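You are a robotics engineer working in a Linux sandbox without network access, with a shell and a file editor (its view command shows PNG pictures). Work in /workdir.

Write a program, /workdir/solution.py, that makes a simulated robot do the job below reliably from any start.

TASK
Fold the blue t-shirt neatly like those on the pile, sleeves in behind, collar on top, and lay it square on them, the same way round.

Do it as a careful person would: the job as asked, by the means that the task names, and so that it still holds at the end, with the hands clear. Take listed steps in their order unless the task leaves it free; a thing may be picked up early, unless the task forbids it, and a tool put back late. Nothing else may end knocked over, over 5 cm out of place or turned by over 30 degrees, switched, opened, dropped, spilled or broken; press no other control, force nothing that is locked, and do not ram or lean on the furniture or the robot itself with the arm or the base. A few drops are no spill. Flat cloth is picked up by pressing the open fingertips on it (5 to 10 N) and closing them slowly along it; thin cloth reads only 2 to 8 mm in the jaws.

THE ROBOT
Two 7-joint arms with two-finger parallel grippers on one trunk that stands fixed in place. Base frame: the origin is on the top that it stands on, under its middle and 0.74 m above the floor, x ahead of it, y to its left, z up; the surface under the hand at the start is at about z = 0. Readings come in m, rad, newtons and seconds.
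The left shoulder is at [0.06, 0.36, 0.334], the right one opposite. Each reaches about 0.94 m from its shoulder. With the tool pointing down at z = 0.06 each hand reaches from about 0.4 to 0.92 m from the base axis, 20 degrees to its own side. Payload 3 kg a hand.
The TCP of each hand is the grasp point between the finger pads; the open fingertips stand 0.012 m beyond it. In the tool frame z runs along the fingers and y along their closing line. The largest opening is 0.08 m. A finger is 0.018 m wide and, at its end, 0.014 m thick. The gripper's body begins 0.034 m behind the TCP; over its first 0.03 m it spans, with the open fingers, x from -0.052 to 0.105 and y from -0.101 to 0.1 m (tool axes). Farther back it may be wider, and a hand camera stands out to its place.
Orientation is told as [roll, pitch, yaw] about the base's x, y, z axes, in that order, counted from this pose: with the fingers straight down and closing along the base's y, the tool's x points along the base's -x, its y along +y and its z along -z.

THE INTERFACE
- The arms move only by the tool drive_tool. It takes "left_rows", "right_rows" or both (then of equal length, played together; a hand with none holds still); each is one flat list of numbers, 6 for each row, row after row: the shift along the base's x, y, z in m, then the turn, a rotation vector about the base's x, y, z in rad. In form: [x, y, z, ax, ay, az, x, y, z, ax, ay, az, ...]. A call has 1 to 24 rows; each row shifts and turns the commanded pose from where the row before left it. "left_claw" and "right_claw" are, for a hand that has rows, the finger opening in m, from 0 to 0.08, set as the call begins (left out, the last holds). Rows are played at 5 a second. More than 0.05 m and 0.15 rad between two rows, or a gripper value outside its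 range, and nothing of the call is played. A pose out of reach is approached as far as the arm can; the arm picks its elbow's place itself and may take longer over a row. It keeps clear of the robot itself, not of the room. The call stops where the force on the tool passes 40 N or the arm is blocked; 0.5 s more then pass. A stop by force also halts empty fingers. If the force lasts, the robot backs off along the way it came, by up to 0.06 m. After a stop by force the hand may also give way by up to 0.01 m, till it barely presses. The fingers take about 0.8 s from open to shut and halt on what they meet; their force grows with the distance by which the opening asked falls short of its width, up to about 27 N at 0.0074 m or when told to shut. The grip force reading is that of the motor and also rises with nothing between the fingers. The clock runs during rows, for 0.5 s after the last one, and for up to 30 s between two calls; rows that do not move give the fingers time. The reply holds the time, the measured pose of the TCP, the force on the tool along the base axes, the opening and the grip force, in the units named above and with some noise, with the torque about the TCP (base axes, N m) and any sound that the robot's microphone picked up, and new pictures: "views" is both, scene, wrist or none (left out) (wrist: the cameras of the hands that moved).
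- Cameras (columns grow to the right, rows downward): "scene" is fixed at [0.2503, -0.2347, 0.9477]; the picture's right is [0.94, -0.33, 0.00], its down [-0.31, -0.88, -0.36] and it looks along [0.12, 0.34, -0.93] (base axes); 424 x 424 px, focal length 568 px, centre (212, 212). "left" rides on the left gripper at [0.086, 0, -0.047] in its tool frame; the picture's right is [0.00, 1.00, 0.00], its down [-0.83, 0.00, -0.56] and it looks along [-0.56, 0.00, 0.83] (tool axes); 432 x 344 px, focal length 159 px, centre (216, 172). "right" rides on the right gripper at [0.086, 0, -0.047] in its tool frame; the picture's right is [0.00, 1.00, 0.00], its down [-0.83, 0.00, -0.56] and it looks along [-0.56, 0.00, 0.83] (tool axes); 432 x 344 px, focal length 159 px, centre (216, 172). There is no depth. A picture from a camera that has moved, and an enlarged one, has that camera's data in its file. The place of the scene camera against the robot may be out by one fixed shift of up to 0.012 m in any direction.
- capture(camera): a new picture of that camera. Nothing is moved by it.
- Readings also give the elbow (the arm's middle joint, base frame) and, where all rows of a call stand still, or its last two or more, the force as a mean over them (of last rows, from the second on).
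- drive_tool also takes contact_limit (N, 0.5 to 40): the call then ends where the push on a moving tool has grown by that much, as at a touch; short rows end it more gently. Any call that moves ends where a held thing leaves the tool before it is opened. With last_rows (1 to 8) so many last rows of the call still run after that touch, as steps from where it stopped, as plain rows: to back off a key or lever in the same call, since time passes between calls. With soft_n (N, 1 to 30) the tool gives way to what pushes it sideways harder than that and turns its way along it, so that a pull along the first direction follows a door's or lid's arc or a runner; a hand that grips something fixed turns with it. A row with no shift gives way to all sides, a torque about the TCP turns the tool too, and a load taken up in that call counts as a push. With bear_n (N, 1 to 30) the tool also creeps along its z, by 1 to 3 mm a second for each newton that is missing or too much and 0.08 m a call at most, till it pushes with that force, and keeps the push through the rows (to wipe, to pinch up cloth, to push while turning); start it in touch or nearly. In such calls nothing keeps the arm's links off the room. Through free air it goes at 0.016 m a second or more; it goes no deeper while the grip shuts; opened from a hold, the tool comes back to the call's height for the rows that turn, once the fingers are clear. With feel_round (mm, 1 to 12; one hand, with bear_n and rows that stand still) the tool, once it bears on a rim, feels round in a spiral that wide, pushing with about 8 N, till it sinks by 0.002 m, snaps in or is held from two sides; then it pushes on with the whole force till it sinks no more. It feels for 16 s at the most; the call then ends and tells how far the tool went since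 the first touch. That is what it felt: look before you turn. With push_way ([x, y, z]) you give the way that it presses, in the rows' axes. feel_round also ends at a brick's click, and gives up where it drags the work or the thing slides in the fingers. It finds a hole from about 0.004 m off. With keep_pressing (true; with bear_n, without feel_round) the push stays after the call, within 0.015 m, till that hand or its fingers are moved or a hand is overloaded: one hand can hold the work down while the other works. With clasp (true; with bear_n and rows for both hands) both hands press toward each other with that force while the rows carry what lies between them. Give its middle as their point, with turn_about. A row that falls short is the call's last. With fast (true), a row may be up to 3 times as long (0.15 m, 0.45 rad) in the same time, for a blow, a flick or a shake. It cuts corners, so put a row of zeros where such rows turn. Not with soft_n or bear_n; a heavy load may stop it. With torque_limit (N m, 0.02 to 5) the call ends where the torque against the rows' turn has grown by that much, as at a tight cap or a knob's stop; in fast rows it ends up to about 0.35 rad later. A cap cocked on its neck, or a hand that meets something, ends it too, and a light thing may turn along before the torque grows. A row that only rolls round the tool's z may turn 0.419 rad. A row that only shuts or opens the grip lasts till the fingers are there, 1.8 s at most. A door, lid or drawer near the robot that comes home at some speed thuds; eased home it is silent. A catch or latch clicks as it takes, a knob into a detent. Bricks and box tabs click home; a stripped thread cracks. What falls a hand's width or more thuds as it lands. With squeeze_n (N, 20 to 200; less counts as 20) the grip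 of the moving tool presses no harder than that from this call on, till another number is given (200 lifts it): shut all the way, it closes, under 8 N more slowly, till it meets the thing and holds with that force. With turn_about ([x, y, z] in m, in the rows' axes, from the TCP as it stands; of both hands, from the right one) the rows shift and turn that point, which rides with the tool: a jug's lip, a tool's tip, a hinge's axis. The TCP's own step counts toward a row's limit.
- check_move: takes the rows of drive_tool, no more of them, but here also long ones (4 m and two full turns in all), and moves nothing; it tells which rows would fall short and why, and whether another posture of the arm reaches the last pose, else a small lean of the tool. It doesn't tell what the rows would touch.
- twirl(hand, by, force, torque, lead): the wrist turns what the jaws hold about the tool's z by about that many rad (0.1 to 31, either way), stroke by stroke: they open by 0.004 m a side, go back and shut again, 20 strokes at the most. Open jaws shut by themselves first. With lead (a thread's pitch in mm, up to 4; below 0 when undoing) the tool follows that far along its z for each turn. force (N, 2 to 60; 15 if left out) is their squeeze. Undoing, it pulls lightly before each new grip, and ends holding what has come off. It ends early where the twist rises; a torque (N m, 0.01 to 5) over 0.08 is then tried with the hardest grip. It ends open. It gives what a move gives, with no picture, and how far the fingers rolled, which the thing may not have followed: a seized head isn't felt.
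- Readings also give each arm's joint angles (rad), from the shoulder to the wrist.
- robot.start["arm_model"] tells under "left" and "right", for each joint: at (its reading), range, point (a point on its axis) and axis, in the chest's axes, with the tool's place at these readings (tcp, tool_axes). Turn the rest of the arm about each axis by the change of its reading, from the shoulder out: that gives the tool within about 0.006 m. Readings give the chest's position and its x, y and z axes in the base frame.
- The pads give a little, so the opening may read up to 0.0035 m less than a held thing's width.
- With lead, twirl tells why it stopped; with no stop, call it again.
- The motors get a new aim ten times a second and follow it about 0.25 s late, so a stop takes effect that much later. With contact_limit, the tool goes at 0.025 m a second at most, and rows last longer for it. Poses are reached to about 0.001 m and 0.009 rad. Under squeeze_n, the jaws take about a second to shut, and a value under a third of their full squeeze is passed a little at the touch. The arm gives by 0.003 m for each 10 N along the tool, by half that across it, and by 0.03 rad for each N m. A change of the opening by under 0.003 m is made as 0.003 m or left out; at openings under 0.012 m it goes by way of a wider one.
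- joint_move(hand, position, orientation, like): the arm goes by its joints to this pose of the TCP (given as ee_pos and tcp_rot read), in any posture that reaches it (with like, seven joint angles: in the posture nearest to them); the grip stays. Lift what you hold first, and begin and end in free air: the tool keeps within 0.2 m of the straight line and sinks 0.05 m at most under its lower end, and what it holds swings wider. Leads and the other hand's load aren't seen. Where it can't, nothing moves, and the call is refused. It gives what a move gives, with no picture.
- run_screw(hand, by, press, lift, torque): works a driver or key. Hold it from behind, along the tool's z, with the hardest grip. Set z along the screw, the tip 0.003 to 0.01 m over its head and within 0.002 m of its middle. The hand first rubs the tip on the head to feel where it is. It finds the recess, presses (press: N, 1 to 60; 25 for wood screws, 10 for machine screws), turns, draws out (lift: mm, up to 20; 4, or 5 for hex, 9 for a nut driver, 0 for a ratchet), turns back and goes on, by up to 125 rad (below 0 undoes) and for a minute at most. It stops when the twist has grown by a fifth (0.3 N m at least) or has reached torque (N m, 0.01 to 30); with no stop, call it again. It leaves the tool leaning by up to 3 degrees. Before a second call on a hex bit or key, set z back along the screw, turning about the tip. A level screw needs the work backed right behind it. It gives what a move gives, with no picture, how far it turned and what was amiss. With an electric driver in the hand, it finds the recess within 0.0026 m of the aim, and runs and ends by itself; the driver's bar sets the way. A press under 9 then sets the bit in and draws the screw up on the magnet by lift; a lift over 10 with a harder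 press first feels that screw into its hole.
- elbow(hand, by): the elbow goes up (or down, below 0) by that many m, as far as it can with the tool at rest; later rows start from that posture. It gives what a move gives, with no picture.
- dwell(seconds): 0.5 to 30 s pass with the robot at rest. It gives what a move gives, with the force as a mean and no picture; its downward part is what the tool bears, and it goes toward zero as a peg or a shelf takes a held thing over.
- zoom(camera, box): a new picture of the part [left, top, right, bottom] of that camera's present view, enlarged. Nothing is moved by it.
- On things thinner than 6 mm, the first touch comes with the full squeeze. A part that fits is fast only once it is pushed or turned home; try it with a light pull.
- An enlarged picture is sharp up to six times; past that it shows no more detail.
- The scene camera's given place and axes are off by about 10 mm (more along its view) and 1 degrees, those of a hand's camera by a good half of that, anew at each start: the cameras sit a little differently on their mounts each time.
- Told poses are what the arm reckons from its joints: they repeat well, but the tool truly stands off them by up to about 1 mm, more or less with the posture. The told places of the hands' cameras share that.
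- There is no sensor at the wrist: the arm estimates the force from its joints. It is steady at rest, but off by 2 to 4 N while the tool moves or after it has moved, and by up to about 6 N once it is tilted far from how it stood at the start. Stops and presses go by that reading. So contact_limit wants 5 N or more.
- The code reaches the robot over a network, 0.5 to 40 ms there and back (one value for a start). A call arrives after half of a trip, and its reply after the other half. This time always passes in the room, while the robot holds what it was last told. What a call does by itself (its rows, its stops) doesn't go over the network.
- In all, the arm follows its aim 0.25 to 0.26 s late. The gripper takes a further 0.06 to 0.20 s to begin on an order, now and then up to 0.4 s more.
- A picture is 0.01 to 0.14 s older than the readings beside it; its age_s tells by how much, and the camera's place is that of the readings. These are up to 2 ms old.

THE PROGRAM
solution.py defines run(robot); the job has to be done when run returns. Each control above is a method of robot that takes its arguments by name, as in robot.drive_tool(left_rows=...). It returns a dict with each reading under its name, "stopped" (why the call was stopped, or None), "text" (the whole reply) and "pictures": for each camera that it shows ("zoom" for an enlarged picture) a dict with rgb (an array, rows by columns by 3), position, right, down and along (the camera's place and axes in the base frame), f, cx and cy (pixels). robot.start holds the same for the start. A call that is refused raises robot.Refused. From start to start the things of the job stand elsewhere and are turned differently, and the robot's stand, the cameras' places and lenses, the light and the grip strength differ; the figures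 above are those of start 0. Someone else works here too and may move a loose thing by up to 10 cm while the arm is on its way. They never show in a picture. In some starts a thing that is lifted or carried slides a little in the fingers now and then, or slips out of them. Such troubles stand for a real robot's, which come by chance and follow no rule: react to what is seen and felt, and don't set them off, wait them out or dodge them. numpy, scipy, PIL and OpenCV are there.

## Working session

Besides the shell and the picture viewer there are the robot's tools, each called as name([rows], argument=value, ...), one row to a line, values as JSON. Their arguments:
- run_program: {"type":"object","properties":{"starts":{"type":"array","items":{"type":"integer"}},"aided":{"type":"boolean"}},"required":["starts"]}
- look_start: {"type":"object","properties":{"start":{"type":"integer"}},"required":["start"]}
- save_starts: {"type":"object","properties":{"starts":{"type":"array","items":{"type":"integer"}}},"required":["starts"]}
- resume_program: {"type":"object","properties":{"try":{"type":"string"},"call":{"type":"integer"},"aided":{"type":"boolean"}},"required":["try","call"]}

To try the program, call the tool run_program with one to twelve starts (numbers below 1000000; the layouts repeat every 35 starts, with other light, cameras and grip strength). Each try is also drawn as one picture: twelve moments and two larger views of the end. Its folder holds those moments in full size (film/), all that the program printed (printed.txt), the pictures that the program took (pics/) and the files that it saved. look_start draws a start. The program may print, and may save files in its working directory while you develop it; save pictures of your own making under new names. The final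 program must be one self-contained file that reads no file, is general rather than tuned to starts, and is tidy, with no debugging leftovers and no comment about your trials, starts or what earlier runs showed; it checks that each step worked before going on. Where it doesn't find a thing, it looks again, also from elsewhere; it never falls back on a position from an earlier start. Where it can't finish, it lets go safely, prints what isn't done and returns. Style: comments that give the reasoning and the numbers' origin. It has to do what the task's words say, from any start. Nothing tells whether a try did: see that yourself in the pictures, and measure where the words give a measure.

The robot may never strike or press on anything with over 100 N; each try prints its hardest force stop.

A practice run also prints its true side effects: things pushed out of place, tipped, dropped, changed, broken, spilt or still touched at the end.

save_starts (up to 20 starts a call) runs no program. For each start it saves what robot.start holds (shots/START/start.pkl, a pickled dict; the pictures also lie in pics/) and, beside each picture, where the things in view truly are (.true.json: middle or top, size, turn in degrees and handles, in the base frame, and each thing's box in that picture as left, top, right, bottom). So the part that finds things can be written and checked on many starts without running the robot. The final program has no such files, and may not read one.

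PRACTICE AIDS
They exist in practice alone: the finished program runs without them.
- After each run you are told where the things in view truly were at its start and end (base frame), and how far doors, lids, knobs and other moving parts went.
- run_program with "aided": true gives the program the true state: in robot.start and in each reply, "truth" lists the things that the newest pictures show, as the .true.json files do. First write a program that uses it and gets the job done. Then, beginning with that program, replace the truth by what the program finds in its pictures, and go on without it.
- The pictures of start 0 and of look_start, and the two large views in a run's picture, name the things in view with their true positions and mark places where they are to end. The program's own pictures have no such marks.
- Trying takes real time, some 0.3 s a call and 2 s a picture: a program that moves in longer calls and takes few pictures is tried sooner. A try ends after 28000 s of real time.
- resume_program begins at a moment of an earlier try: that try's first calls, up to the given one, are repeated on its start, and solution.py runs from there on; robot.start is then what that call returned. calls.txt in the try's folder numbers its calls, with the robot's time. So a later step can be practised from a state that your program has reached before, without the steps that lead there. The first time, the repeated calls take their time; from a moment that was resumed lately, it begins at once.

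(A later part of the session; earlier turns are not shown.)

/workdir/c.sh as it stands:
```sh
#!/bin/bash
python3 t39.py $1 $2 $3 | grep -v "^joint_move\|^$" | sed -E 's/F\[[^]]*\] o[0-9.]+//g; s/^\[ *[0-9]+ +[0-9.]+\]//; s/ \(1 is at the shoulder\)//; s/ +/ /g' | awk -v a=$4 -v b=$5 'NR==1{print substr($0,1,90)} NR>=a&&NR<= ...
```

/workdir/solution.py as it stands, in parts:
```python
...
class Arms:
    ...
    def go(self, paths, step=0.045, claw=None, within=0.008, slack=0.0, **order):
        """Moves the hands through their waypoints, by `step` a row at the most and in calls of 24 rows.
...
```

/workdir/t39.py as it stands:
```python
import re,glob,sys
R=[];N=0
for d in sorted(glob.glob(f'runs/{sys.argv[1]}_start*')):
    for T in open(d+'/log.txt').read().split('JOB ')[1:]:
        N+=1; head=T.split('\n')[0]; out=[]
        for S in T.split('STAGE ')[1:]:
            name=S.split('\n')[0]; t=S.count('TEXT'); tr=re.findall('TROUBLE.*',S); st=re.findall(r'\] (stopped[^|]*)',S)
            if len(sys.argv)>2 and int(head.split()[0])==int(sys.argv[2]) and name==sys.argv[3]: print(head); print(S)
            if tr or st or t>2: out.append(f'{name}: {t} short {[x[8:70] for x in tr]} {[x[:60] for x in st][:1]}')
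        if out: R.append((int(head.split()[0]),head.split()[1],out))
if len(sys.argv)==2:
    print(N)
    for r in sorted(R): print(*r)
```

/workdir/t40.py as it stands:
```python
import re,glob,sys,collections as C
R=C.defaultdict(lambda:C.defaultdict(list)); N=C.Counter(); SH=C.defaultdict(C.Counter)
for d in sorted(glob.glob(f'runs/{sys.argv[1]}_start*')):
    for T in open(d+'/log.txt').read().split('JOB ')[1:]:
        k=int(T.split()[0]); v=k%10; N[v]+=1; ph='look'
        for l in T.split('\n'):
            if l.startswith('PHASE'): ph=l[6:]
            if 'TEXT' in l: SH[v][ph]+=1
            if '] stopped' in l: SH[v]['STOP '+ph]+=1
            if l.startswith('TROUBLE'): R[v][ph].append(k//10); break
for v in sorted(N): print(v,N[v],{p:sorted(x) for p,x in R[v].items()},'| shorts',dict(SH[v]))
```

run_program(starts=[354,389,424,459,494,529,564,599,634,669,704,739], aided=true)

```text
start 354: the program crashed; ended at 28 s after 25 calls; force stops 0; side effects: none; picture: runs/032_start354/film.png
truly, at the start (base frame, m): blue t-shirt middle [0.381, 0.13, 0.035], its own corners (two of the hem, then the upper outer ends) [[0.455, 0.147, 0.002], [0.39, 0.127, 0.001], [0.307, 0.207, 0.001], [0.458, 0.064, 0.001]], the middle of its top edge [0.289, 0.13, 0.002], 21% lying open; folded blue t-shirt middle [0.438, 0.498, 0.037], turned 87.0 degrees; folded blue t-shirt middle [0.429, 0.51, 0.016], turned 84.0 degrees; t-shirt board middle [0.432, 0.502, 0.003], turned 85.0 degrees
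truly, at the end (base frame, m): blue t-shirt middle [0.381, 0.13, 0.035], its own corners (two of the hem, then the upper outer ends) [[0.455, 0.147, 0.002], [0.39, 0.127, 0.001], [0.307, 0.207, 0.001], [0.458, 0.064, 0.001]], the middle of its top edge [0.289, 0.13, 0.002], 21% lying open; folded blue t-shirt middle [0.438, 0.498, 0.037], turned 87.0 degrees; folded blue t-shirt middle [0.429, 0.51, 0.016], turned 84.0 degrees; t-shirt board middle [0.432, 0.502, 0.003], turned 85.0 degrees
Traceback (most recent call last):
  File "solution.py", line 1304, in run
    job.pinch(shirt,{'right':tips['right']},yaws_for(tips),.048,low=.0148,over=.2)
    ~~~~~~~~~^^^^^^^^^^^^^^^^^^^^^^^^^^^^^^^^^^^^^^^^^^^^^^^^^^^^^^^^^^^^^^^^^^^^^
  File "solution.py", line 1260, in pinch
    arms=self.arms; line=places['left']-places['right']
                         ~~~~~~^^^^^^^^
KeyError: 'left'

start 389: the program crashed; ended at 27 s after 25 calls; force stops 0; side effects: none; picture: runs/032_start389/film.png
truly, at the start (base frame, m): blue t-shirt middle [0.381, 0.13, 0.035], its own corners (two of the hem, then the upper outer ends) [[0.455, 0.147, 0.002], [0.39, 0.127, 0.001], [0.307, 0.207, 0.001], [0.458, 0.064, 0.001]], the middle of its top edge [0.289, 0.13, 0.002], 21% lying open; folded blue t-shirt middle [0.438, 0.498, 0.037], turned 87.0 degrees; folded blue t-shirt middle [0.429, 0.51, 0.016], turned 84.0 degrees; t-shirt board middle [0.432, 0.502, 0.003], turned 85.0 degrees
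truly, at the end (base frame, m): blue t-shirt middle [0.381, 0.13, 0.035], its own corners (two of the hem, then the upper outer ends) [[0.455, 0.147, 0.002], [0.39, 0.127, 0.001], [0.307, 0.207, 0.001], [0.458, 0.064, 0.001]], the middle of its top edge [0.289, 0.13, 0.002], 21% lying open; folded blue t-shirt middle [0.438, 0.498, 0.037], turned 87.0 degrees; folded blue t-shirt middle [0.429, 0.51, 0.016], turned 84.0 degrees; t-shirt board middle [0.432, 0.502, 0.003], turned 85.0 degrees
Traceback (most recent call last):
  File "solution.py", line 1304, in run
    job.pinch(shirt,{'right':tips['right']},yaws_for(tips),.048,low=.0148,over=.2)
    ~~~~~~~~~^^^^^^^^^^^^^^^^^^^^^^^^^^^^^^^^^^^^^^^^^^^^^^^^^^^^^^^^^^^^^^^^^^^^^
  File "solution.py", line 1260, in pinch
    arms=self.arms; line=places['left']-places['right']
                         ~~~~~~^^^^^^^^
KeyError: 'left'

start 424: the program crashed; ended at 28 s after 25 calls; force stops 0; side effects: none; picture: runs/032_start424/film.png
truly, at the start (base frame, m): blue t-shirt middle [0.381, 0.13, 0.035], its own corners (two of the hem, then the upper outer ends) [[0.455, 0.147, 0.002], [0.39, 0.127, 0.001], [0.307, 0.207, 0.001], [0.458, 0.065, 0.001]], the middle of its top edge [0.289, 0.13, 0.002], 21% lying open; folded blue t-shirt middle [0.438, 0.498, 0.037], turned 87.0 degrees; folded blue t-shirt middle [0.428, 0.51, 0.016], turned 84.0 degrees; t-shirt board middle [0.432, 0.502, 0.003], turned 85.0 degrees
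truly, at the end (base frame, m): blue t-shirt middle [0.381, 0.13, 0.035], its own corners (two of the hem, then the upper outer ends) [[0.455, 0.147, 0.002], [0.39, 0.127, 0.001], [0.307, 0.207, 0.001], [0.458, 0.065, 0.001]], the middle of its top edge [0.289, 0.13, 0.002], 21% lying open; folded blue t-shirt middle [0.438, 0.498, 0.037], turned 87.0 degrees; folded blue t-shirt middle [0.428, 0.51, 0.016], turned 84.0 degrees; t-shirt board middle [0.432, 0.502, 0.003], turned 85.0 degrees
Traceback (most recent call last):
  File "solution.py", line 1304, in run
    job.pinch(shirt,{'right':tips['right']},yaws_for(tips),.048,low=.0148,over=.2)
    ~~~~~~~~~^^^^^^^^^^^^^^^^^^^^^^^^^^^^^^^^^^^^^^^^^^^^^^^^^^^^^^^^^^^^^^^^^^^^^
  File "solution.py", line 1260, in pinch
    arms=self.arms; line=places['left']-places['right']
                         ~~~~~~^^^^^^^^
KeyError: 'left'

start 459: the program crashed; ended at 29 s after 25 calls; force stops 0; side effects: none; picture: runs/032_start459/film.png
truly, at the start (base frame, m): blue t-shirt middle [0.381, 0.13, 0.035], its own corners (two of the hem, then the upper outer ends) [[0.455, 0.147, 0.002], [0.39, 0.127, 0.001], [0.307, 0.207, 0.001], [0.458, 0.065, 0.001]], the middle of its top edge [0.289, 0.13, 0.002], 21% lying open; folded blue t-shirt middle [0.438, 0.498, 0.037], turned 87.0 degrees; folded blue t-shirt middle [0.428, 0.51, 0.016], turned 84.0 degrees; t-shirt board middle [0.432, 0.502, 0.003], turned 85.0 degrees
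truly, at the end (base frame, m): blue t-shirt middle [0.381, 0.13, 0.035], its own corners (two of the hem, then the upper outer ends) [[0.455, 0.147, 0.002], [0.39, 0.127, 0.001], [0.307, 0.207, 0.001], [0.458, 0.065, 0.001]], the middle of its top edge [0.289, 0.13, 0.002], 21% lying open; folded blue t-shirt middle [0.438, 0.498, 0.037], turned 87.0 degrees; folded blue t-shirt middle [0.428, 0.51, 0.016], turned 84.0 degrees; t-shirt board middle [0.432, 0.502, 0.003], turned 85.0 degrees
Traceback (most recent call last):
  File "solution.py", line 1304, in run
    job.pinch(shirt,{'right':tips['right']},yaws_for(tips),.048,low=.0148,over=.2)
    ~~~~~~~~~^^^^^^^^^^^^^^^^^^^^^^^^^^^^^^^^^^^^^^^^^^^^^^^^^^^^^^^^^^^^^^^^^^^^^
  File "solution.py", line 1260, in pinch
    arms=self.arms; line=places['left']-places['right']
                         ~~~~~~^^^^^^^^
KeyError: 'left'

start 494: the program crashed; ended at 29 s after 25 calls; force stops 0; side effects: none; picture: runs/032_start494/film.png
truly, at the start (base frame, m): blue t-shirt middle [0.381, 0.13, 0.035], its own corners (two of the hem, then the upper outer ends) [[0.455, 0.147, 0.002], [0.39, 0.127, 0.001], [0.307, 0.207, 0.001], [0.458, 0.065, 0.001]], the middle of its top edge [0.289, 0.13, 0.002], 21% lying open; folded blue t-shirt middle [0.438, 0.498, 0.037], turned 87.0 degrees; folded blue t-shirt middle [0.428, 0.51, 0.016], turned 84.0 degrees; t-shirt board middle [0.432, 0.502, 0.003], turned 85.0 degrees
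truly, at the end (base frame, m): blue t-shirt middle [0.381, 0.13, 0.035], its own corners (two of the hem, then the upper outer ends) [[0.455, 0.147, 0.002], [0.39, 0.127, 0.001], [0.307, 0.207, 0.001], [0.458, 0.065, 0.001]], the middle of its top edge [0.289, 0.13, 0.002], 21% lying open; folded blue t-shirt middle [0.438, 0.498, 0.037], turned 87.0 degrees; folded blue t-shirt middle [0.428, 0.51, 0.016], turned 84.0 degrees; t-shirt board middle [0.432, 0.502, 0.003], turned 85.0 degrees
Traceback (most recent call last):
  File "solution.py", line 1304, in run
    job.pinch(shirt,{'right':tips['right']},yaws_for(tips),.048,low=.0148,over=.2)
    ~~~~~~~~~^^^^^^^^^^^^^^^^^^^^^^^^^^^^^^^^^^^^^^^^^^^^^^^^^^^^^^^^^^^^^^^^^^^^^
  File "solution.py", line 1260, in pinch
    arms=self.arms; line=places['left']-places['right']
                         ~~~~~~^^^^^^^^
KeyError: 'left'

start 529: the program crashed; ended at 30 s after 25 calls; force stops 0; side effects: none; picture: runs/032_start529/film.png
truly, at the start (base frame, m): blue t-shirt middle [0.381, 0.13, 0.035], its own corners (two of the hem, then the upper outer ends) [[0.455, 0.147, 0.002], [0.39, 0.127, 0.001], [0.307, 0.207, 0.001], [0.458, 0.064, 0.001]], the middle of its top edge [0.289, 0.13, 0.002], 21% lying open; folded blue t-shirt middle [0.438, 0.498, 0.037], turned 87.0 degrees; t-shirt board middle [0.432, 0.502, 0.003], turned 85.0 degrees
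truly, at the end (base frame, m): blue t-shirt middle [0.381, 0.13, 0.035], its own corners (two of the hem, then the upper outer ends) [[0.455, 0.147, 0.002], [0.39, 0.127, 0.001], [0.307, 0.207, 0.001], [0.458, 0.064, 0.001]], the middle of its top edge [0.289, 0.13, 0.002], 21% lying open; folded blue t-shirt middle [0.438, 0.498, 0.037], turned 87.0 degrees; folded blue t-shirt middle [0.429, 0.51, 0.016], turned 84.0 degrees; t-shirt board middle [0.432, 0.502, 0.003], turned 85.0 degrees
Traceback (most recent call last):
  File "solution.py", line 1304, in run
    job.pinch(shirt,{'right':tips['right']},yaws_for(tips),.048,low=.0148,over=.2)
    ~~~~~~~~~^^^^^^^^^^^^^^^^^^^^^^^^^^^^^^^^^^^^^^^^^^^^^^^^^^^^^^^^^^^^^^^^^^^^^
  File "solution.py", line 1260, in pinch
    arms=self.arms; line=places['left']-places['right']
                         ~~~~~~^^^^^^^^
KeyError: 'left'

start 564: the program crashed; ended at 28 s after 25 calls; force stops 0; side effects: none; picture: runs/032_start564/film.png
truly, at the start (base frame, m): blue t-shirt middle [0.381, 0.13, 0.035], its own corners (two of the hem, then the upper outer ends) [[0.455, 0.147, 0.002], [0.39, 0.127, 0.001], [0.307, 0.207, 0.001], [0.458, 0.065, 0.001]], the middle of its top edge [0.289, 0.13, 0.002], 21% lying open; folded blue t-shirt middle [0.438, 0.498, 0.037], turned 87.0 degrees; t-shirt board middle [0.432, 0.502, 0.003], turned 85.0 degrees
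truly, at the end (base frame, m): blue t-shirt middle [0.381, 0.13, 0.035], its own corners (two of the hem, then the upper outer ends) [[0.455, 0.147, 0.002], [0.39, 0.127, 0.001], [0.307, 0.207, 0.001], [0.458, 0.065, 0.001]], the middle of its top edge [0.289, 0.13, 0.002], 21% lying open; folded blue t-shirt middle [0.438, 0.498, 0.037], turned 87.0 degrees; folded blue t-shirt middle [0.428, 0.51, 0.016], turned 84.0 degrees; t-shirt board middle [0.432, 0.502, 0.003], turned 85.0 degrees
Traceback (most recent call last):
  File "solution.py", line 1304, in run
    job.pinch(shirt,{'right':tips['right']},yaws_for(tips),.048,low=.0148,over=.2)
    ~~~~~~~~~^^^^^^^^^^^^^^^^^^^^^^^^^^^^^^^^^^^^^^^^^^^^^^^^^^^^^^^^^^^^^^^^^^^^^
  File "solution.py", line 1260, in pinch
    arms=self.arms; line=places['left']-places['right']
                         ~~~~~~^^^^^^^^
KeyError: 'left'

start 599: the program crashed; ended at 28 s after 25 calls; force stops 0; side effects: none; picture: runs/032_start599/film.png
truly, at the start (base frame, m): blue t-shirt middle [0.381, 0.13, 0.035], its own corners (two of the hem, then the upper outer ends) [[0.455, 0.147, 0.002], [0.39, 0.127, 0.001], [0.307, 0.207, 0.001], [0.458, 0.064, 0.001]], the middle of its top edge [0.289, 0.13, 0.002], 21% lying open; folded blue t-shirt middle [0.438, 0.498, 0.037], turned 87.0 degrees; folded blue t-shirt middle [0.429, 0.51, 0.016], turned 84.0 degrees; t-shirt board middle [0.432, 0.502, 0.003], turned 85.0 degrees
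truly, at the end (base frame, m): blue t-shirt middle [0.381, 0.13, 0.035], its own corners (two of the hem, then the upper outer ends) [[0.455, 0.147, 0.002], [0.39, 0.127, 0.001], [0.307, 0.207, 0.001], [0.458, 0.064, 0.001]], the middle of its top edge [0.289, 0.13, 0.002], 21% lying open; folded blue t-shirt middle [0.438, 0.498, 0.037], turned 87.0 degrees; folded blue t-shirt middle [0.429, 0.51, 0.016], turned 84.0 degrees; t-shirt board middle [0.432, 0.502, 0.003], turned 85.0 degrees
Traceback (most recent call last):
  File "solution.py", line 1304, in run
    job.pinch(shirt,{'right':tips['right']},yaws_for(tips),.048,low=.0148,over=.2)
    ~~~~~~~~~^^^^^^^^^^^^^^^^^^^^^^^^^^^^^^^^^^^^^^^^^^^^^^^^^^^^^^^^^^^^^^^^^^^^^
  File "solution.py", line 1260, in pinch
    arms=self.arms; line=places['left']-places['right']
                         ~~~~~~^^^^^^^^
KeyError: 'left'

start 634: the program crashed; ended at 28 s after 25 calls; force stops 0; side effects: none; picture: runs/032_start634/film.png
truly, at the start (base frame, m): blue t-shirt middle [0.381, 0.13, 0.035], its own corners (two of the hem, then the upper outer ends) [[0.455, 0.147, 0.002], [0.39, 0.127, 0.001], [0.307, 0.207, 0.001], [0.458, 0.064, 0.001]], the middle of its top edge [0.289, 0.13, 0.002], 21% lying open; folded blue t-shirt middle [0.438, 0.498, 0.037], turned 87.0 degrees; folded blue t-shirt middle [0.429, 0.51, 0.016], turned 84.0 degrees; t-shirt board middle [0.432, 0.502, 0.003], turned 85.0 degrees
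truly, at the end (base frame, m): blue t-shirt middle [0.381, 0.13, 0.035], its own corners (two of the hem, then the upper outer ends) [[0.455, 0.147, 0.002], [0.39, 0.127, 0.001], [0.307, 0.207, 0.001], [0.458, 0.064, 0.001]], the middle of its top edge [0.289, 0.13, 0.002], 21% lying open; folded blue t-shirt middle [0.438, 0.498, 0.037], turned 87.0 degrees; folded blue t-shirt middle [0.429, 0.51, 0.016], turned 84.0 degrees; t-shirt board middle [0.432, 0.502, 0.003], turned 85.0 degrees
Traceback (most recent call last):
  File "solution.py", line 1304, in run
    job.pinch(shirt,{'right':tips['right']},yaws_for(tips),.048,low=.0148,over=.2)
    ~~~~~~~~~^^^^^^^^^^^^^^^^^^^^^^^^^^^^^^^^^^^^^^^^^^^^^^^^^^^^^^^^^^^^^^^^^^^^^
  File "solution.py", line 1260, in pinch
    arms=self.arms; line=places['left']-places['right']
                         ~~~~~~^^^^^^^^
KeyError: 'left'

start 669: the program crashed; ended at 28 s after 25 calls; force stops 0; side effects: none; picture: runs/032_start669/film.png
truly, at the start (base frame, m): blue t-shirt middle [0.381, 0.13, 0.035], its own corners (two of the hem, then the upper outer ends) [[0.455, 0.147, 0.002], [0.39, 0.127, 0.001], [0.307, 0.207, 0.001], [0.458, 0.064, 0.001]], the middle of its top edge [0.289, 0.13, 0.002], 21% lying open; folded blue t-shirt middle [0.438, 0.498, 0.037], turned 87.0 degrees; folded blue t-shirt middle [0.429, 0.51, 0.016], turned 84.0 degrees; t-shirt board middle [0.432, 0.502, 0.003], turned 85.0 degrees
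truly, at the end (base frame, m): blue t-shirt middle [0.381, 0.13, 0.035], its own corners (two of the hem, then the upper outer ends) [[0.455, 0.147, 0.002], [0.39, 0.127, 0.001], [0.307, 0.207, 0.001], [0.458, 0.064, 0.001]], the middle of its top edge [0.289, 0.13, 0.002], 21% lying open; folded blue t-shirt middle [0.438, 0.498, 0.037], turned 87.0 degrees; folded blue t-shirt middle [0.429, 0.51, 0.016], turned 84.0 degrees; t-shirt board middle [0.432, 0.502, 0.003], turned 85.0 degrees
Traceback (most recent call last):
  File "solution.py", line 1304, in run
    job.pinch(shirt,{'right':tips['right']},yaws_for(tips),.048,low=.0148,over=.2)
    ~~~~~~~~~^^^^^^^^^^^^^^^^^^^^^^^^^^^^^^^^^^^^^^^^^^^^^^^^^^^^^^^^^^^^^^^^^^^^^
  File "solution.py", line 1260, in pinch
    arms=self.arms; line=places['left']-places['right']
                         ~~~~~~^^^^^^^^
KeyError: 'left'

start 704: the program crashed; ended at 28 s after 25 calls; force stops 0; side effects: none; picture: runs/032_start704/film.png
truly, at the start (base frame, m): blue t-shirt middle [0.381, 0.13, 0.035], its own corners (two of the hem, then the upper outer ends) [[0.455, 0.147, 0.002], [0.39, 0.127, 0.001], [0.307, 0.207, 0.001], [0.458, 0.065, 0.001]], the middle of its top edge [0.289, 0.13, 0.002], 21% lying open; folded blue t-shirt middle [0.438, 0.498, 0.037], turned 87.0 degrees; folded blue t-shirt middle [0.428, 0.51, 0.016], turned 84.0 degrees; t-shirt board middle [0.432, 0.502, 0.003], turned 85.0 degrees
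truly, at the end (base frame, m): blue t-shirt middle [0.381, 0.13, 0.035], its own corners (two of the hem, then the upper outer ends) [[0.455, 0.147, 0.002], [0.39, 0.127, 0.001], [0.307, 0.207, 0.001], [0.458, 0.065, 0.001]], the middle of its top edge [0.289, 0.13, 0.002], 21% lying open; folded blue t-shirt middle [0.438, 0.498, 0.037], turned 87.0 degrees; folded blue t-shirt middle [0.428, 0.51, 0.016], turned 84.0 degrees; t-shirt board middle [0.432, 0.502, 0.003], turned 85.0 degrees
Traceback (most recent call last):
  File "solution.py", line 1304, in run
    job.pinch(shirt,{'right':tips['right']},yaws_for(tips),.048,low=.0148,over=.2)
    ~~~~~~~~~^^^^^^^^^^^^^^^^^^^^^^^^^^^^^^^^^^^^^^^^^^^^^^^^^^^^^^^^^^^^^^^^^^^^^
  File "solution.py", line 1260, in pinch
    arms=self.arms; line=places['left']-places['right']
                         ~~~~~~^^^^^^^^
KeyError: 'left'

start 739: the program crashed; ended at 28 s after 25 calls; force stops 0; side effects: none; picture: runs/032_start739/film.png
truly, at the start (base frame, m): blue t-shirt middle [0.381, 0.13, 0.035], its own corners (two of the hem, then the upper outer ends) [[0.455, 0.147, 0.002], [0.39, 0.127, 0.001], [0.307, 0.207, 0.001], [0.458, 0.064, 0.001]], the middle of its top edge [0.289, 0.13, 0.002], 21% lying open; folded blue t-shirt middle [0.438, 0.498, 0.037], turned 87.0 degrees; folded blue t-shirt middle [0.429, 0.51, 0.016], turned 84.0 degrees; t-shirt board middle [0.432, 0.502, 0.003], turned 85.0 degrees
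truly, at the end (base frame, m): blue t-shirt middle [0.381, 0.13, 0.035], its own corners (two of the hem, then the upper outer ends) [[0.455, 0.147, 0.002], [0.39, 0.127, 0.001], [0.307, 0.207, 0.001], [0.458, 0.064, 0.001]], the middle of its top edge [0.289, 0.13, 0.002], 21% lying open; folded blue t-shirt middle [0.438, 0.498, 0.037], turned 87.0 degrees; folded blue t-shirt middle [0.429, 0.51, 0.016], turned 84.0 degrees; t-shirt board middle [0.432, 0.502, 0.003], turned 85.0 degrees
Traceback (most recent call last):
  File "solution.py", line 1304, in run
    job.pinch(shirt,{'right':tips['right']},yaws_for(tips),.048,low=.0148,over=.2)
    ~~~~~~~~~^^^^^^^^^^^^^^^^^^^^^^^^^^^^^^^^^^^^^^^^^^^^^^^^^^^^^^^^^^^^^^^^^^^^^
  File "solution.py", line 1260, in pinch
    arms=self.arms; line=places['left']-places['right']
                         ~~~~~~^^^^^^^^
KeyError: 'left'
```

```bash
cd /workdir; cp final_029.py solution.py; python3 t40.py 032
```

```text
(no output)
```

```bash
cd /workdir && cmp solution.py final_029.py && echo same && wc -l solution.py && ls
```

```text
same
1184 solution.py
build.sh
c.sh
dev.py
e_tmp.py
ev.py
final.sh
final_022.py
final_028.py
final_029.py
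fv.py
hl.py
layouts.json
mock.py
mock2.py
mock3.py
op.py
ortho0.py
pics
runs
sheet.py
shots
solution.py
src
src_012
src_013
src_014
src_016
src_018
src_021
src_022
src_029
start0
sub.py
t1.py
t10.py
t11.py
t12.py
t13.py
t14.py
t15.py
t16.py
t17.py
t18.py
t19.py
t2.py
t20.py
t21.py
t22.py
t23.py
t24.py
t25.py
t26.py
t27.py
t28.py
t29.py
t3.py
t30.py
t31.py
t32.py
t33.py
t33b.py
t34.py
t35.py
t36.py
t37.py
t38.py
t39.py
t4.py
t40.py
t5.py
t6.py
t7.py
t8.py
t9.py
tables.json
v.py
```

```bash
cd /workdir && sed -n 1,420p final_029.py
```

```text
"""Folds a crumpled t-shirt and lays it on the pile of folded ones.

Gravity makes every fold: the shirt hangs between the two hands and is laid down again. There are four steps.

1. spread      The heap is lifted by its two ends, the sleeves, and laid down so that the hem lies open.
2. lay_flat    It is lifted by the hem's corners and drawn out, face up, with the collar toward the robot.
3. fold_sides  It is hung from one side's fold line and laid down onto both its sides, sleeves and all.
4. stack       That strip is hung from its middle and laid onto the pile, with the collar's half on top.

A picture before each step decides which one is due, so a step that did not work is done again.
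Lengths are in m, angles in rad and forces in N; places are in the robot's base frame.
"""
from collections import Counter
from contextlib import suppress

import cv2
import numpy as np
from scipy import ndimage
from scipy.optimize import least_squares
from scipy.spatial.transform import Rotation

HANDS = ("left", "right")
SIDE = {"left": 1.0, "right": -1.0}
OTHER = {"left": "right", "right": "left"}
UP = np.array([0.0, 0.0, 1.0])
QUARTER = np.pi / 2

# The robot, from its description.
SHOULDER = {"left": np.array([0.06, 0.36]), "right": np.array([0.06, -0.36])}
MAST = np.array([0.01, 0.0])                 # foot of the camera mast between the arms
CAMERA_AT = np.array([0.086, 0.0, -0.047])   # a hand's camera and its axes, in the tool's frame
CAMERA_AXES = np.array([[0.0, 1.0, 0.0], [-0.827, 0.0, -0.562], [-0.562, 0.0, 0.827]]).T
TOOL_DOWN = np.diag([-1.0, 1.0, -1.0])       # the tool's axes at roll = pitch = yaw = 0

# This make of shirt, lying flat and lying folded.
LENGTH = 0.435                        # from the top of the collar to the hem
HALF_WIDTH = 0.157                    # of its body; the sleeves reach out to 0.24
HALF_COLLAR = 0.0535                  # the collar's two points, from the middle line
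PILE_SIZE = np.array([0.229, 0.189])  # a folded shirt, along and across
PILE_TOP = 0.048                      # two folded shirts on their board
FOLD = 0.083                          # the side folds, from the middle line; their rounded edges add the rest


class Trouble(Exception):
    """A step did not come out as meant."""


class Stopped(Trouble):
    """The robot ended a move by itself."""


# ---------------------------------------------------------------- geometry

def unit(v):
    return v / max(np.linalg.norm(v), 1e-9)


def heading(angle):
    return np.array([np.cos(angle), np.sin(angle)])


def bearing(v):
    return np.arctan2(v[1], v[0])


def left_of(v):
    return np.array([-v[1], v[0]])


def distance(xy, place):
    return np.linalg.norm(xy - place, axis=-1)


def wrap(angle):
    return (angle + np.pi) % (2 * np.pi) - np.pi


def at(xy, z):
    return np.array([xy[0], xy[1], z])


def square(xy, half, z=0.0):
    return np.array([at(xy + half * np.array([i, j]), z) for i in (-1, 1) for j in (-1, 1)])


class Frame:
    """A place and a direction on the table; frame(a, b) lies a along it and b to its left."""

    def __init__(self, origin, angle):
        self.origin, self.angle = np.asarray(origin, float), float(angle)
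        self.along = heading(angle)
        self.across = left_of(self.along)

    def __call__(self, a, b=0.0):
        return self.origin + np.multiply.outer(a, self.along) + np.multiply.outer(b, self.across)

    def local(self, xy):
        return (np.asarray(xy)[..., :2] - self.origin) @ np.stack([self.along, self.across], 1)


# ---------------------------------------------------------------- arms

def way(position, yaw=None, tilt=None):
    """A waypoint: the TCP's place, its yaw and its tilt (a level rotation vector). What is left out stays as it was."""
    return np.r_[position, np.nan if yaw is None else yaw, (np.nan, np.nan) if tilt is None else tilt]


def wrist_toward(direction):
    """The tilt that brings the wrist this way (a level vector, as long as the angle)."""
    return left_of(direction)


def leaned(hand, position, tilt, margin):
    """The tilt with as much lean added as keeps the place in reach.

    The wrist is 0.21 m from the TCP and works from 0.21 to 0.69 m off its shoulder. So it gives way outward
    close to a shoulder or to the mast, and stays behind at full stretch. At the table's height the tool stays
    as upright as it can, so that both fingers touch."""
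    z = position[2]
    wrist = position[:2] - 0.2 * left_of(tilt)
    radius = distance(wrist, SHOULDER[hand])
    nearest = np.interp(z, [0.02, 0.045, 0.25, 0.35], [0.215, 0.32, 0.33, 0.31]) + margin
    farthest = 0.06 + np.sqrt(0.695 ** 2 - min(abs(z - 0.124), 0.6) ** 2) - margin
    lean = (max(nearest - radius, 0) - max(radius - farthest, 0)) * unit(wrist - SHOULDER[hand])
    for post, gap in ((MAST, np.interp(z, [0.03, 0.13], [0.12, 0.21])), (SHOULDER[OTHER[hand]], 0.24 + margin)):
        lean += max(gap - distance(wrist, post), 0) * unit(wrist - post)
    tilt = tilt + left_of(lean) / 0.205
    return tilt * 1.2 / max(np.linalg.norm(tilt), 1.2)


def lean_together(pair):
    """Where two hands are close, they share the lean that one of them needs: toward the other one, which must
    give way, and forward or back, or the cloth between them would be twisted."""
    line = unit(pair["left"][:2] - pair["right"][:2])
    share = np.interp(distance(pair["left"][:2], pair["right"][:2]), [0.25, 0.29], [1.0, 0.0])
    needs = {hand: leaned(hand, point[:3], point[4:], 0.0) - point[4:] for hand, point in pair.items()}
    forward = max((need @ line for need in needs.values()), key=abs)
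    for hand, point in pair.items():
        outward = SIDE[hand] * wrist_toward(line)
        pushed = max(needs[OTHER[hand]] @ outward - max(needs[hand] @ outward, 0), 0)
        point[4:] += share * (pushed * outward + (forward - needs[hand] @ line) * line)


def level_jaws(hand, place, yaw, tilt):
    """The tilt for a pinch. What lean the reach asks for is made about the closing line, so that both fingers touch."""
    lean = leaned(hand, at(place, 0.014), tilt, 0.005) - tilt
    closing = left_of(heading(yaw))
    if abs(lean @ closing) > 0.3 * np.linalg.norm(lean):
        return tilt + closing * np.clip(lean @ lean / (lean @ closing), -0.45, 0.45)
    return tilt


def turned_by(yaw, tilt):
    return Rotation.from_rotvec(np.r_[tilt, 0.0]) * Rotation.from_rotvec(yaw * UP)


def orientation(hand, waypoint, margin=0.0):
    return turned_by(waypoint[3], leaned(hand, waypoint[:3], waypoint[4:], margin))


def underside(hand, waypoint):
    """Points of the gripper body's lower face, and the shut fingertips, at a waypoint."""
    face = [[x, y, -0.034] for x in np.linspace(-0.052, 0.105, 6) for y in np.linspace(-0.1, 0.1, 7)]
    return waypoint[:3] + orientation(hand, waypoint).apply(np.array(face + [[0.0, 0.0, 0.016]]) @ TOOL_DOWN)


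def wrist_yaw(hand, xy, yaw):
    """The same yaw, give or take whole turns, nearest to the middle of the last joint's range."""
    middle = bearing(xy - SHOULDER[hand]) - SIDE[hand] * np.pi / 4
    return middle + wrap(yaw - middle)


def yaws_for(places):
    """Yaws that turn the hands' cameras away from each other; the jaws then close across the pair."""
    pair = bearing(places["left"] - places["right"])
    return {hand: wrist_yaw(hand, places[hand], pair + np.pi * (hand == "left")) for hand in HANDS}


class Arms:
    """Moves through waypoints, and the readings after the last move."""

    def __init__(self, robot):
        self.robot = robot
        self.yaw = {hand: robot.start[hand + "_tcp_rot"][2] for hand in HANDS}     # counted on past half a turn
        self.tilt = {hand: np.zeros(2) for hand in HANDS}                          # as asked, without the lean
        self.read(robot.start)

    def read(self, reply):
        self.position = {hand: np.array(reply[hand + "_ee_pos"]) for hand in HANDS}
        self.rotation = {hand: Rotation.from_euler("xyz", reply[hand + "_tcp_rot"]) for hand in HANDS}
        self.force = {hand: np.array(reply[hand + "_ft_force"]) for hand in HANDS}
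        self.opening = {hand: reply[hand + "_opening"] for hand in HANDS}
        for hand in HANDS:
            _, _, z, w = self.rotation[hand].as_quat()
            self.yaw[hand] += wrap(2 * np.arctan2(z, w) - self.yaw[hand])

    def holds(self, hand):
        """Empty jaws read 0; a single layer of this cloth reads about a millimetre."""
        return 0.0006 < self.opening[hand] < 0.015

    def span(self):
        """The level line from the right hand to the left one."""
        return (self.position["left"] - self.position["right"])[:2]

    def half_span(self):
        return np.linalg.norm(self.span()) / 2

    def pull(self):
        """The tension of the cloth between the hands, as the mean of both arms' estimates."""
        return (self.force["right"] - self.force["left"])[:2] @ unit(self.span()) / 2

    def stations(self, paths, step):
        """The waypoints with as many between them as it takes rows; the hands pass theirs together."""
        found = {hand: [way(self.position[hand], self.yaw[hand], self.tilt[hand])] for hand in paths}
        for k in range(max(map(len, paths.values()))):
            last = {hand: found[hand][-1] for hand in paths}
            goal = {hand: path[min(k, len(path) - 1)] for hand, path in paths.items()}
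            goal = {hand: np.where(np.isnan(goal[hand]), last[hand], goal[hand]) for hand in paths}
            count = max(max(distance(goal[hand][:3], last[hand][:3]) / step,
                            distance(goal[hand][3:], last[hand][3:]) / min(6 * step, 0.33)) for hand in paths)
            for hand in paths:
                found[hand] += list(np.linspace(last[hand], goal[hand], max(int(np.ceil(count - 0.01)), 1) + 1)[1:])
        self.tilt.update({hand: found[hand][-1][4:].copy() for hand in paths})
        found = {hand: np.array(found[hand][1:]) for hand in paths}
        if len(paths) == 2:
            for pair in zip(found["left"], found["right"]):
                lean_together(dict(zip(HANDS, pair)))
        return found

    def rows(self, hand, stations, margin):
        """The rows from the hand's pose through these stations, within a fast row's 0.15 m and 0.45 rad."""
        position, rotation = self.position[hand], self.rotation[hand]
        rows = []
        for station in stations:
            shift = station[:3] - position
            turn = (orientation(hand, station, margin) * rotation.inv()).as_rotvec()
            shift *= 0.149 / max(np.linalg.norm(shift), 0.149)
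            turn *= 0.44 / max(np.linalg.norm(turn), 0.44)
            rows.append(np.r_[shift, turn])
            position, rotation = position + shift, Rotation.from_rotvec(turn) * rotation
        return np.array(rows)

    def drive(self, rows, claw=None, **order):
        """One call. It is a fast one only where a row passes the plain limits, 0.05 m and 0.15 rad."""
        order.update({hand + "_rows": rows[hand].ravel().tolist() for hand in rows})
        if claw is not None:
            order.update({hand + "_claw": claw for hand in rows})
        if any((np.linalg.norm(part.reshape(-1, 2, 3), axis=2) > [0.0499, 0.149]).any() for part in rows.values()):
            order["fast"] = True
        reply = self.robot.drive_tool(**order)
        self.read(reply)
        if reply["stopped"]:
            raise Stopped(reply["stopped"])

    def set_jaws(self, opening, hands=HANDS):
        self.drive({hand: np.zeros((1, 6)) for hand in hands}, opening)

    def go(self, paths, step=0.045, claw=None, within=0.008, slack=0.0, **order):
        """Moves the hands through their waypoints, by `step` a row at the most and in calls of 24 rows.

        A call ends at a row that falls short. The move then goes on from there with more lean; where that
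        does not help, a station that is missed by less than `slack` is passed over."""
        ahead = self.stations(paths, step)
        margin = 0.0
        while len(next(iter(ahead.values()))):
            self.drive({hand: self.rows(hand, ahead[hand][:24], margin) for hand in paths}, claw, **order)
            off = np.max([distance(ahead[hand][:24, :3], self.position[hand]) for hand in paths], 0)
            if off[-1] <= within:
                done = len(off)
            elif margin < 0.05:
                done, margin = off.argmin(), margin + 0.025
            elif off.min() < slack:
                done = off.argmin() + 1
            else:
                raise Trouble(f"a hand fell short by {off.min():.3f} m")
            ahead = {hand: ahead[hand][done:] for hand in paths}

    def travel(self, hand, waypoint):
        """Takes an empty hand through free air, opens it and leaves the arm in its plain posture, elbow up.

        Rows alone would let the first and third joints wind up against each other till one is at its end."""
        out = bearing(waypoint[:2] - SHOULDER[hand])
        plain = [-SIDE[hand] * out, -0.2, 0.0, 2.1, 0.0, 1.5, SIDE[hand] * (waypoint[3] - out)]
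        with suppress(self.robot.Refused):
            reply = self.robot.joint_move(hand=hand, position=waypoint[:3].tolist(), like=[float(j) for j in plain],
                                          orientation=orientation(hand, waypoint).as_euler("xyz").tolist())
            self.yaw[hand], self.tilt[hand] = waypoint[3], waypoint[4:]
            self.read(reply)
        self.go({hand: [waypoint]}, step=0.08, claw=0.08, within=0.1)

    def raise_elbow(self, hand, by):
        with suppress(self.robot.Refused):
            self.read(self.robot.elbow(hand=hand, by=by))

    def foresee(self, paths):
        """What the robot says about going through these waypoints. Nothing moves."""
        rows = {}
        for hand, path in paths.items():
            shifts = np.diff([self.position[hand]] + [point[:3] for point in path], axis=0)
            rotations = [self.rotation[hand]] + [orientation(hand, point) for point in path]
            turns = [(after * before.inv()).as_rotvec() for before, after in zip(rotations, rotations[1:])]
            rows[hand + "_rows"] = np.c_[shifts, turns].ravel().tolist()
        return self.robot.check_move(**rows)["text"]


# ---------------------------------------------------------------- pictures

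CELL = 0.002                          # side of a cell of the table's map (m)
GRID = np.stack(np.meshgrid(np.arange(-0.1, 0.95, CELL), np.arange(-0.8, 0.8, CELL), indexing="ij"), -1)


def project(picture, points):
    """The pixels (columns, rows) at which a picture shows these points."""
    rays = points - picture["position"]
    depth = np.maximum(rays @ picture["along"], 1e-6)
    return (picture["cx"] + picture["f"] * (rays @ picture["right"]) / depth - 0.5,
            picture["cy"] + picture["f"] * (rays @ picture["down"]) / depth - 0.5)


def sample(layer, xy):
    """The values of a map at places on the table."""
    cells = np.moveaxis((xy - GRID[0, 0]) / CELL, -1, 0)
    return ndimage.map_coordinates(layer.astype(np.float32), cells, order=1, mode="nearest")


def disc(radius):
    n = 2 * int(round(radius / CELL)) + 1
    return cv2.getStructuringElement(cv2.MORPH_ELLIPSE, (n, n))


def opened(mask, radius):
    return cv2.morphologyEx(mask.astype(np.uint8), cv2.MORPH_OPEN, disc(radius)) > 0


def grown(mask, radius):
    return cv2.dilate(mask.astype(np.uint8), disc(radius)) > 0


def blobs(mask, least_area):
    """The connected parts of a mask, the largest first."""
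    labels, count = ndimage.label(mask)
    areas = np.bincount(labels.ravel(), minlength=count + 1) * CELL ** 2
    return [labels == k for k in np.argsort(-areas) if k and areas[k] >= least_area]


def area(mask):
    return mask.sum() * CELL ** 2


def outline(mask):
    """A blob's border as points on the table, anticlockwise, a cell or so apart."""
    contours, _ = cv2.findContours(mask.astype(np.uint8), cv2.RETR_EXTERNAL, cv2.CHAIN_APPROX_NONE)
    points = GRID[0, 0] + max(contours, key=len)[:, 0, ::-1] * CELL
    return points if cv2.contourArea(points.astype(np.float32), oriented=True) > 0 else points[::-1]


class View:
    """A picture laid onto the level plane at height z, and what its colours show: cloth, print and bare wood."""

    def __init__(self, picture, z=0.004):
        u, v = project(picture, np.dstack([GRID, np.full(GRID.shape[:2], z)]))
        rows, columns = picture["rgb"].shape[:2]
        self.seen = (u >= 0) & (u <= columns - 1) & (v >= 0) & (v <= rows - 1)
        self.rgb = cv2.remap(picture["rgb"].astype(np.float32), u.astype(np.float32), v.astype(np.float32),
                             cv2.INTER_LINEAR, borderMode=cv2.BORDER_REPLICATE)
        r, g, b = np.moveaxis(cv2.GaussianBlur(self.rgb, (0, 0), 0.7), -1, 0)
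        # Blue against red reads 0.15 to 0.45 on the cloth, in light and shadow alike, and below -0.08 on
        # wood and floor. The grey robot and the cloth's blurred rim both read about 0, so such a
        # reading counts only right beside true blue.
        blueness = (b - r) / (b + r + 8)
        room = self.seen & (np.linalg.norm(GRID - MAST, axis=-1) > 0.075) & (GRID[..., 0] > 0.02)
        sure = opened(room & (blueness > 0.11) & (b > 0.9 * g), 0.002)
        blue = room & grown(sure, 0.006) & (blueness > -0.03)
        # Colour ratios are taken against the cloth's own, which cancels the camera's cast.
        ratios = np.log((np.dstack([g, g, r]) + 4) / (np.dstack([r, b, b]) + 4))
        ratios -= np.median(ratios[sure], 0) if sure.any() else 0.0
        # The print's red and yellow arcs are the warm band, 0.03 m wide, round its green one. The floor is
        # just as warm, and the band may reach a folded edge: so only bays and holes in the blue count.
        warm = ndimage.binary_fill_holes(~opened(~blue, 0.03)) & (ratios[..., 2] > 0.6)
        green = opened(room & (ratios[..., 0] > 0.02) & (ratios[..., 1] > 0.17), 0.002)
        self.arcs = ndimage.binary_propagation(warm & grown(green, 0.008), mask=warm & grown(green, 0.034))
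        self.bare = self.seen & (blueness < -0.05)
        self.cloth = ndimage.binary_fill_holes(blue | grown(self.arcs | green & grown(self.arcs, 0.02), 0.002))


class Table:
    """The table's far and right edges: the lines where the bright wood ends."""

    def __init__(self, view):
        bright = np.log(cv2.GaussianBlur(view.rgb[..., 1], (0, 0), 1.5) + 10)

        def step(normal, distances, stretch):
            """How much brighter it is just inside than just outside of each line."""
            points = distances[:, None, None] * normal + stretch[None, :, None] * left_of(normal)
            rise = sample(bright, points - 0.008 * normal) - sample(bright, points + 0.008 * normal)
            return (np.clip(rise, -0.5, 0.5) * sample(view.seen, points)).mean(1)

        # All lines within reach are tried for the far edge; the right one is square to it, or out of sight.
        distances, stretch = np.arange(0.3, 0.85, 0.004), np.arange(-0.35, 0.55, 0.01)
        angles = np.radians(np.arange(-70, 70.1, 1.0))
        steps = np.array([step(heading(a), distances, stretch) for a in angles])
        steps = ndimage.uniform_filter1d(steps, 3, axis=1)
        i, j = np.unravel_index(steps.argmax(), steps.shape)
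        self.out, self.far = heading(angles[i]), distances[j]
        sides = step(-left_of(self.out), distances, np.arange(self.far - 0.25, self.far, 0.01))
        self.right = distances[sides.argmax()] if sides.max() > 0.2 else distances[-1]

    def beyond(self, xy):
        """How far a place lies off the table (below 0: on it)."""
        xy = np.asarray(xy)
        return np.maximum(xy @ self.out - self.far, -xy @ left_of(self.out) - self.right)


def rectangle(mask):
    """The smallest rectangle round a blob: a frame in its middle along its longer side, and its size."""
    middle, size, degrees = cv2.minAreaRect(outline(mask).astype(np.float32))
    longer = int(size[1] > size[0])
    return Frame(middle, np.radians(degrees) + longer * QUARTER), np.array([size[longer], size[1 - longer]]) + CELL
```

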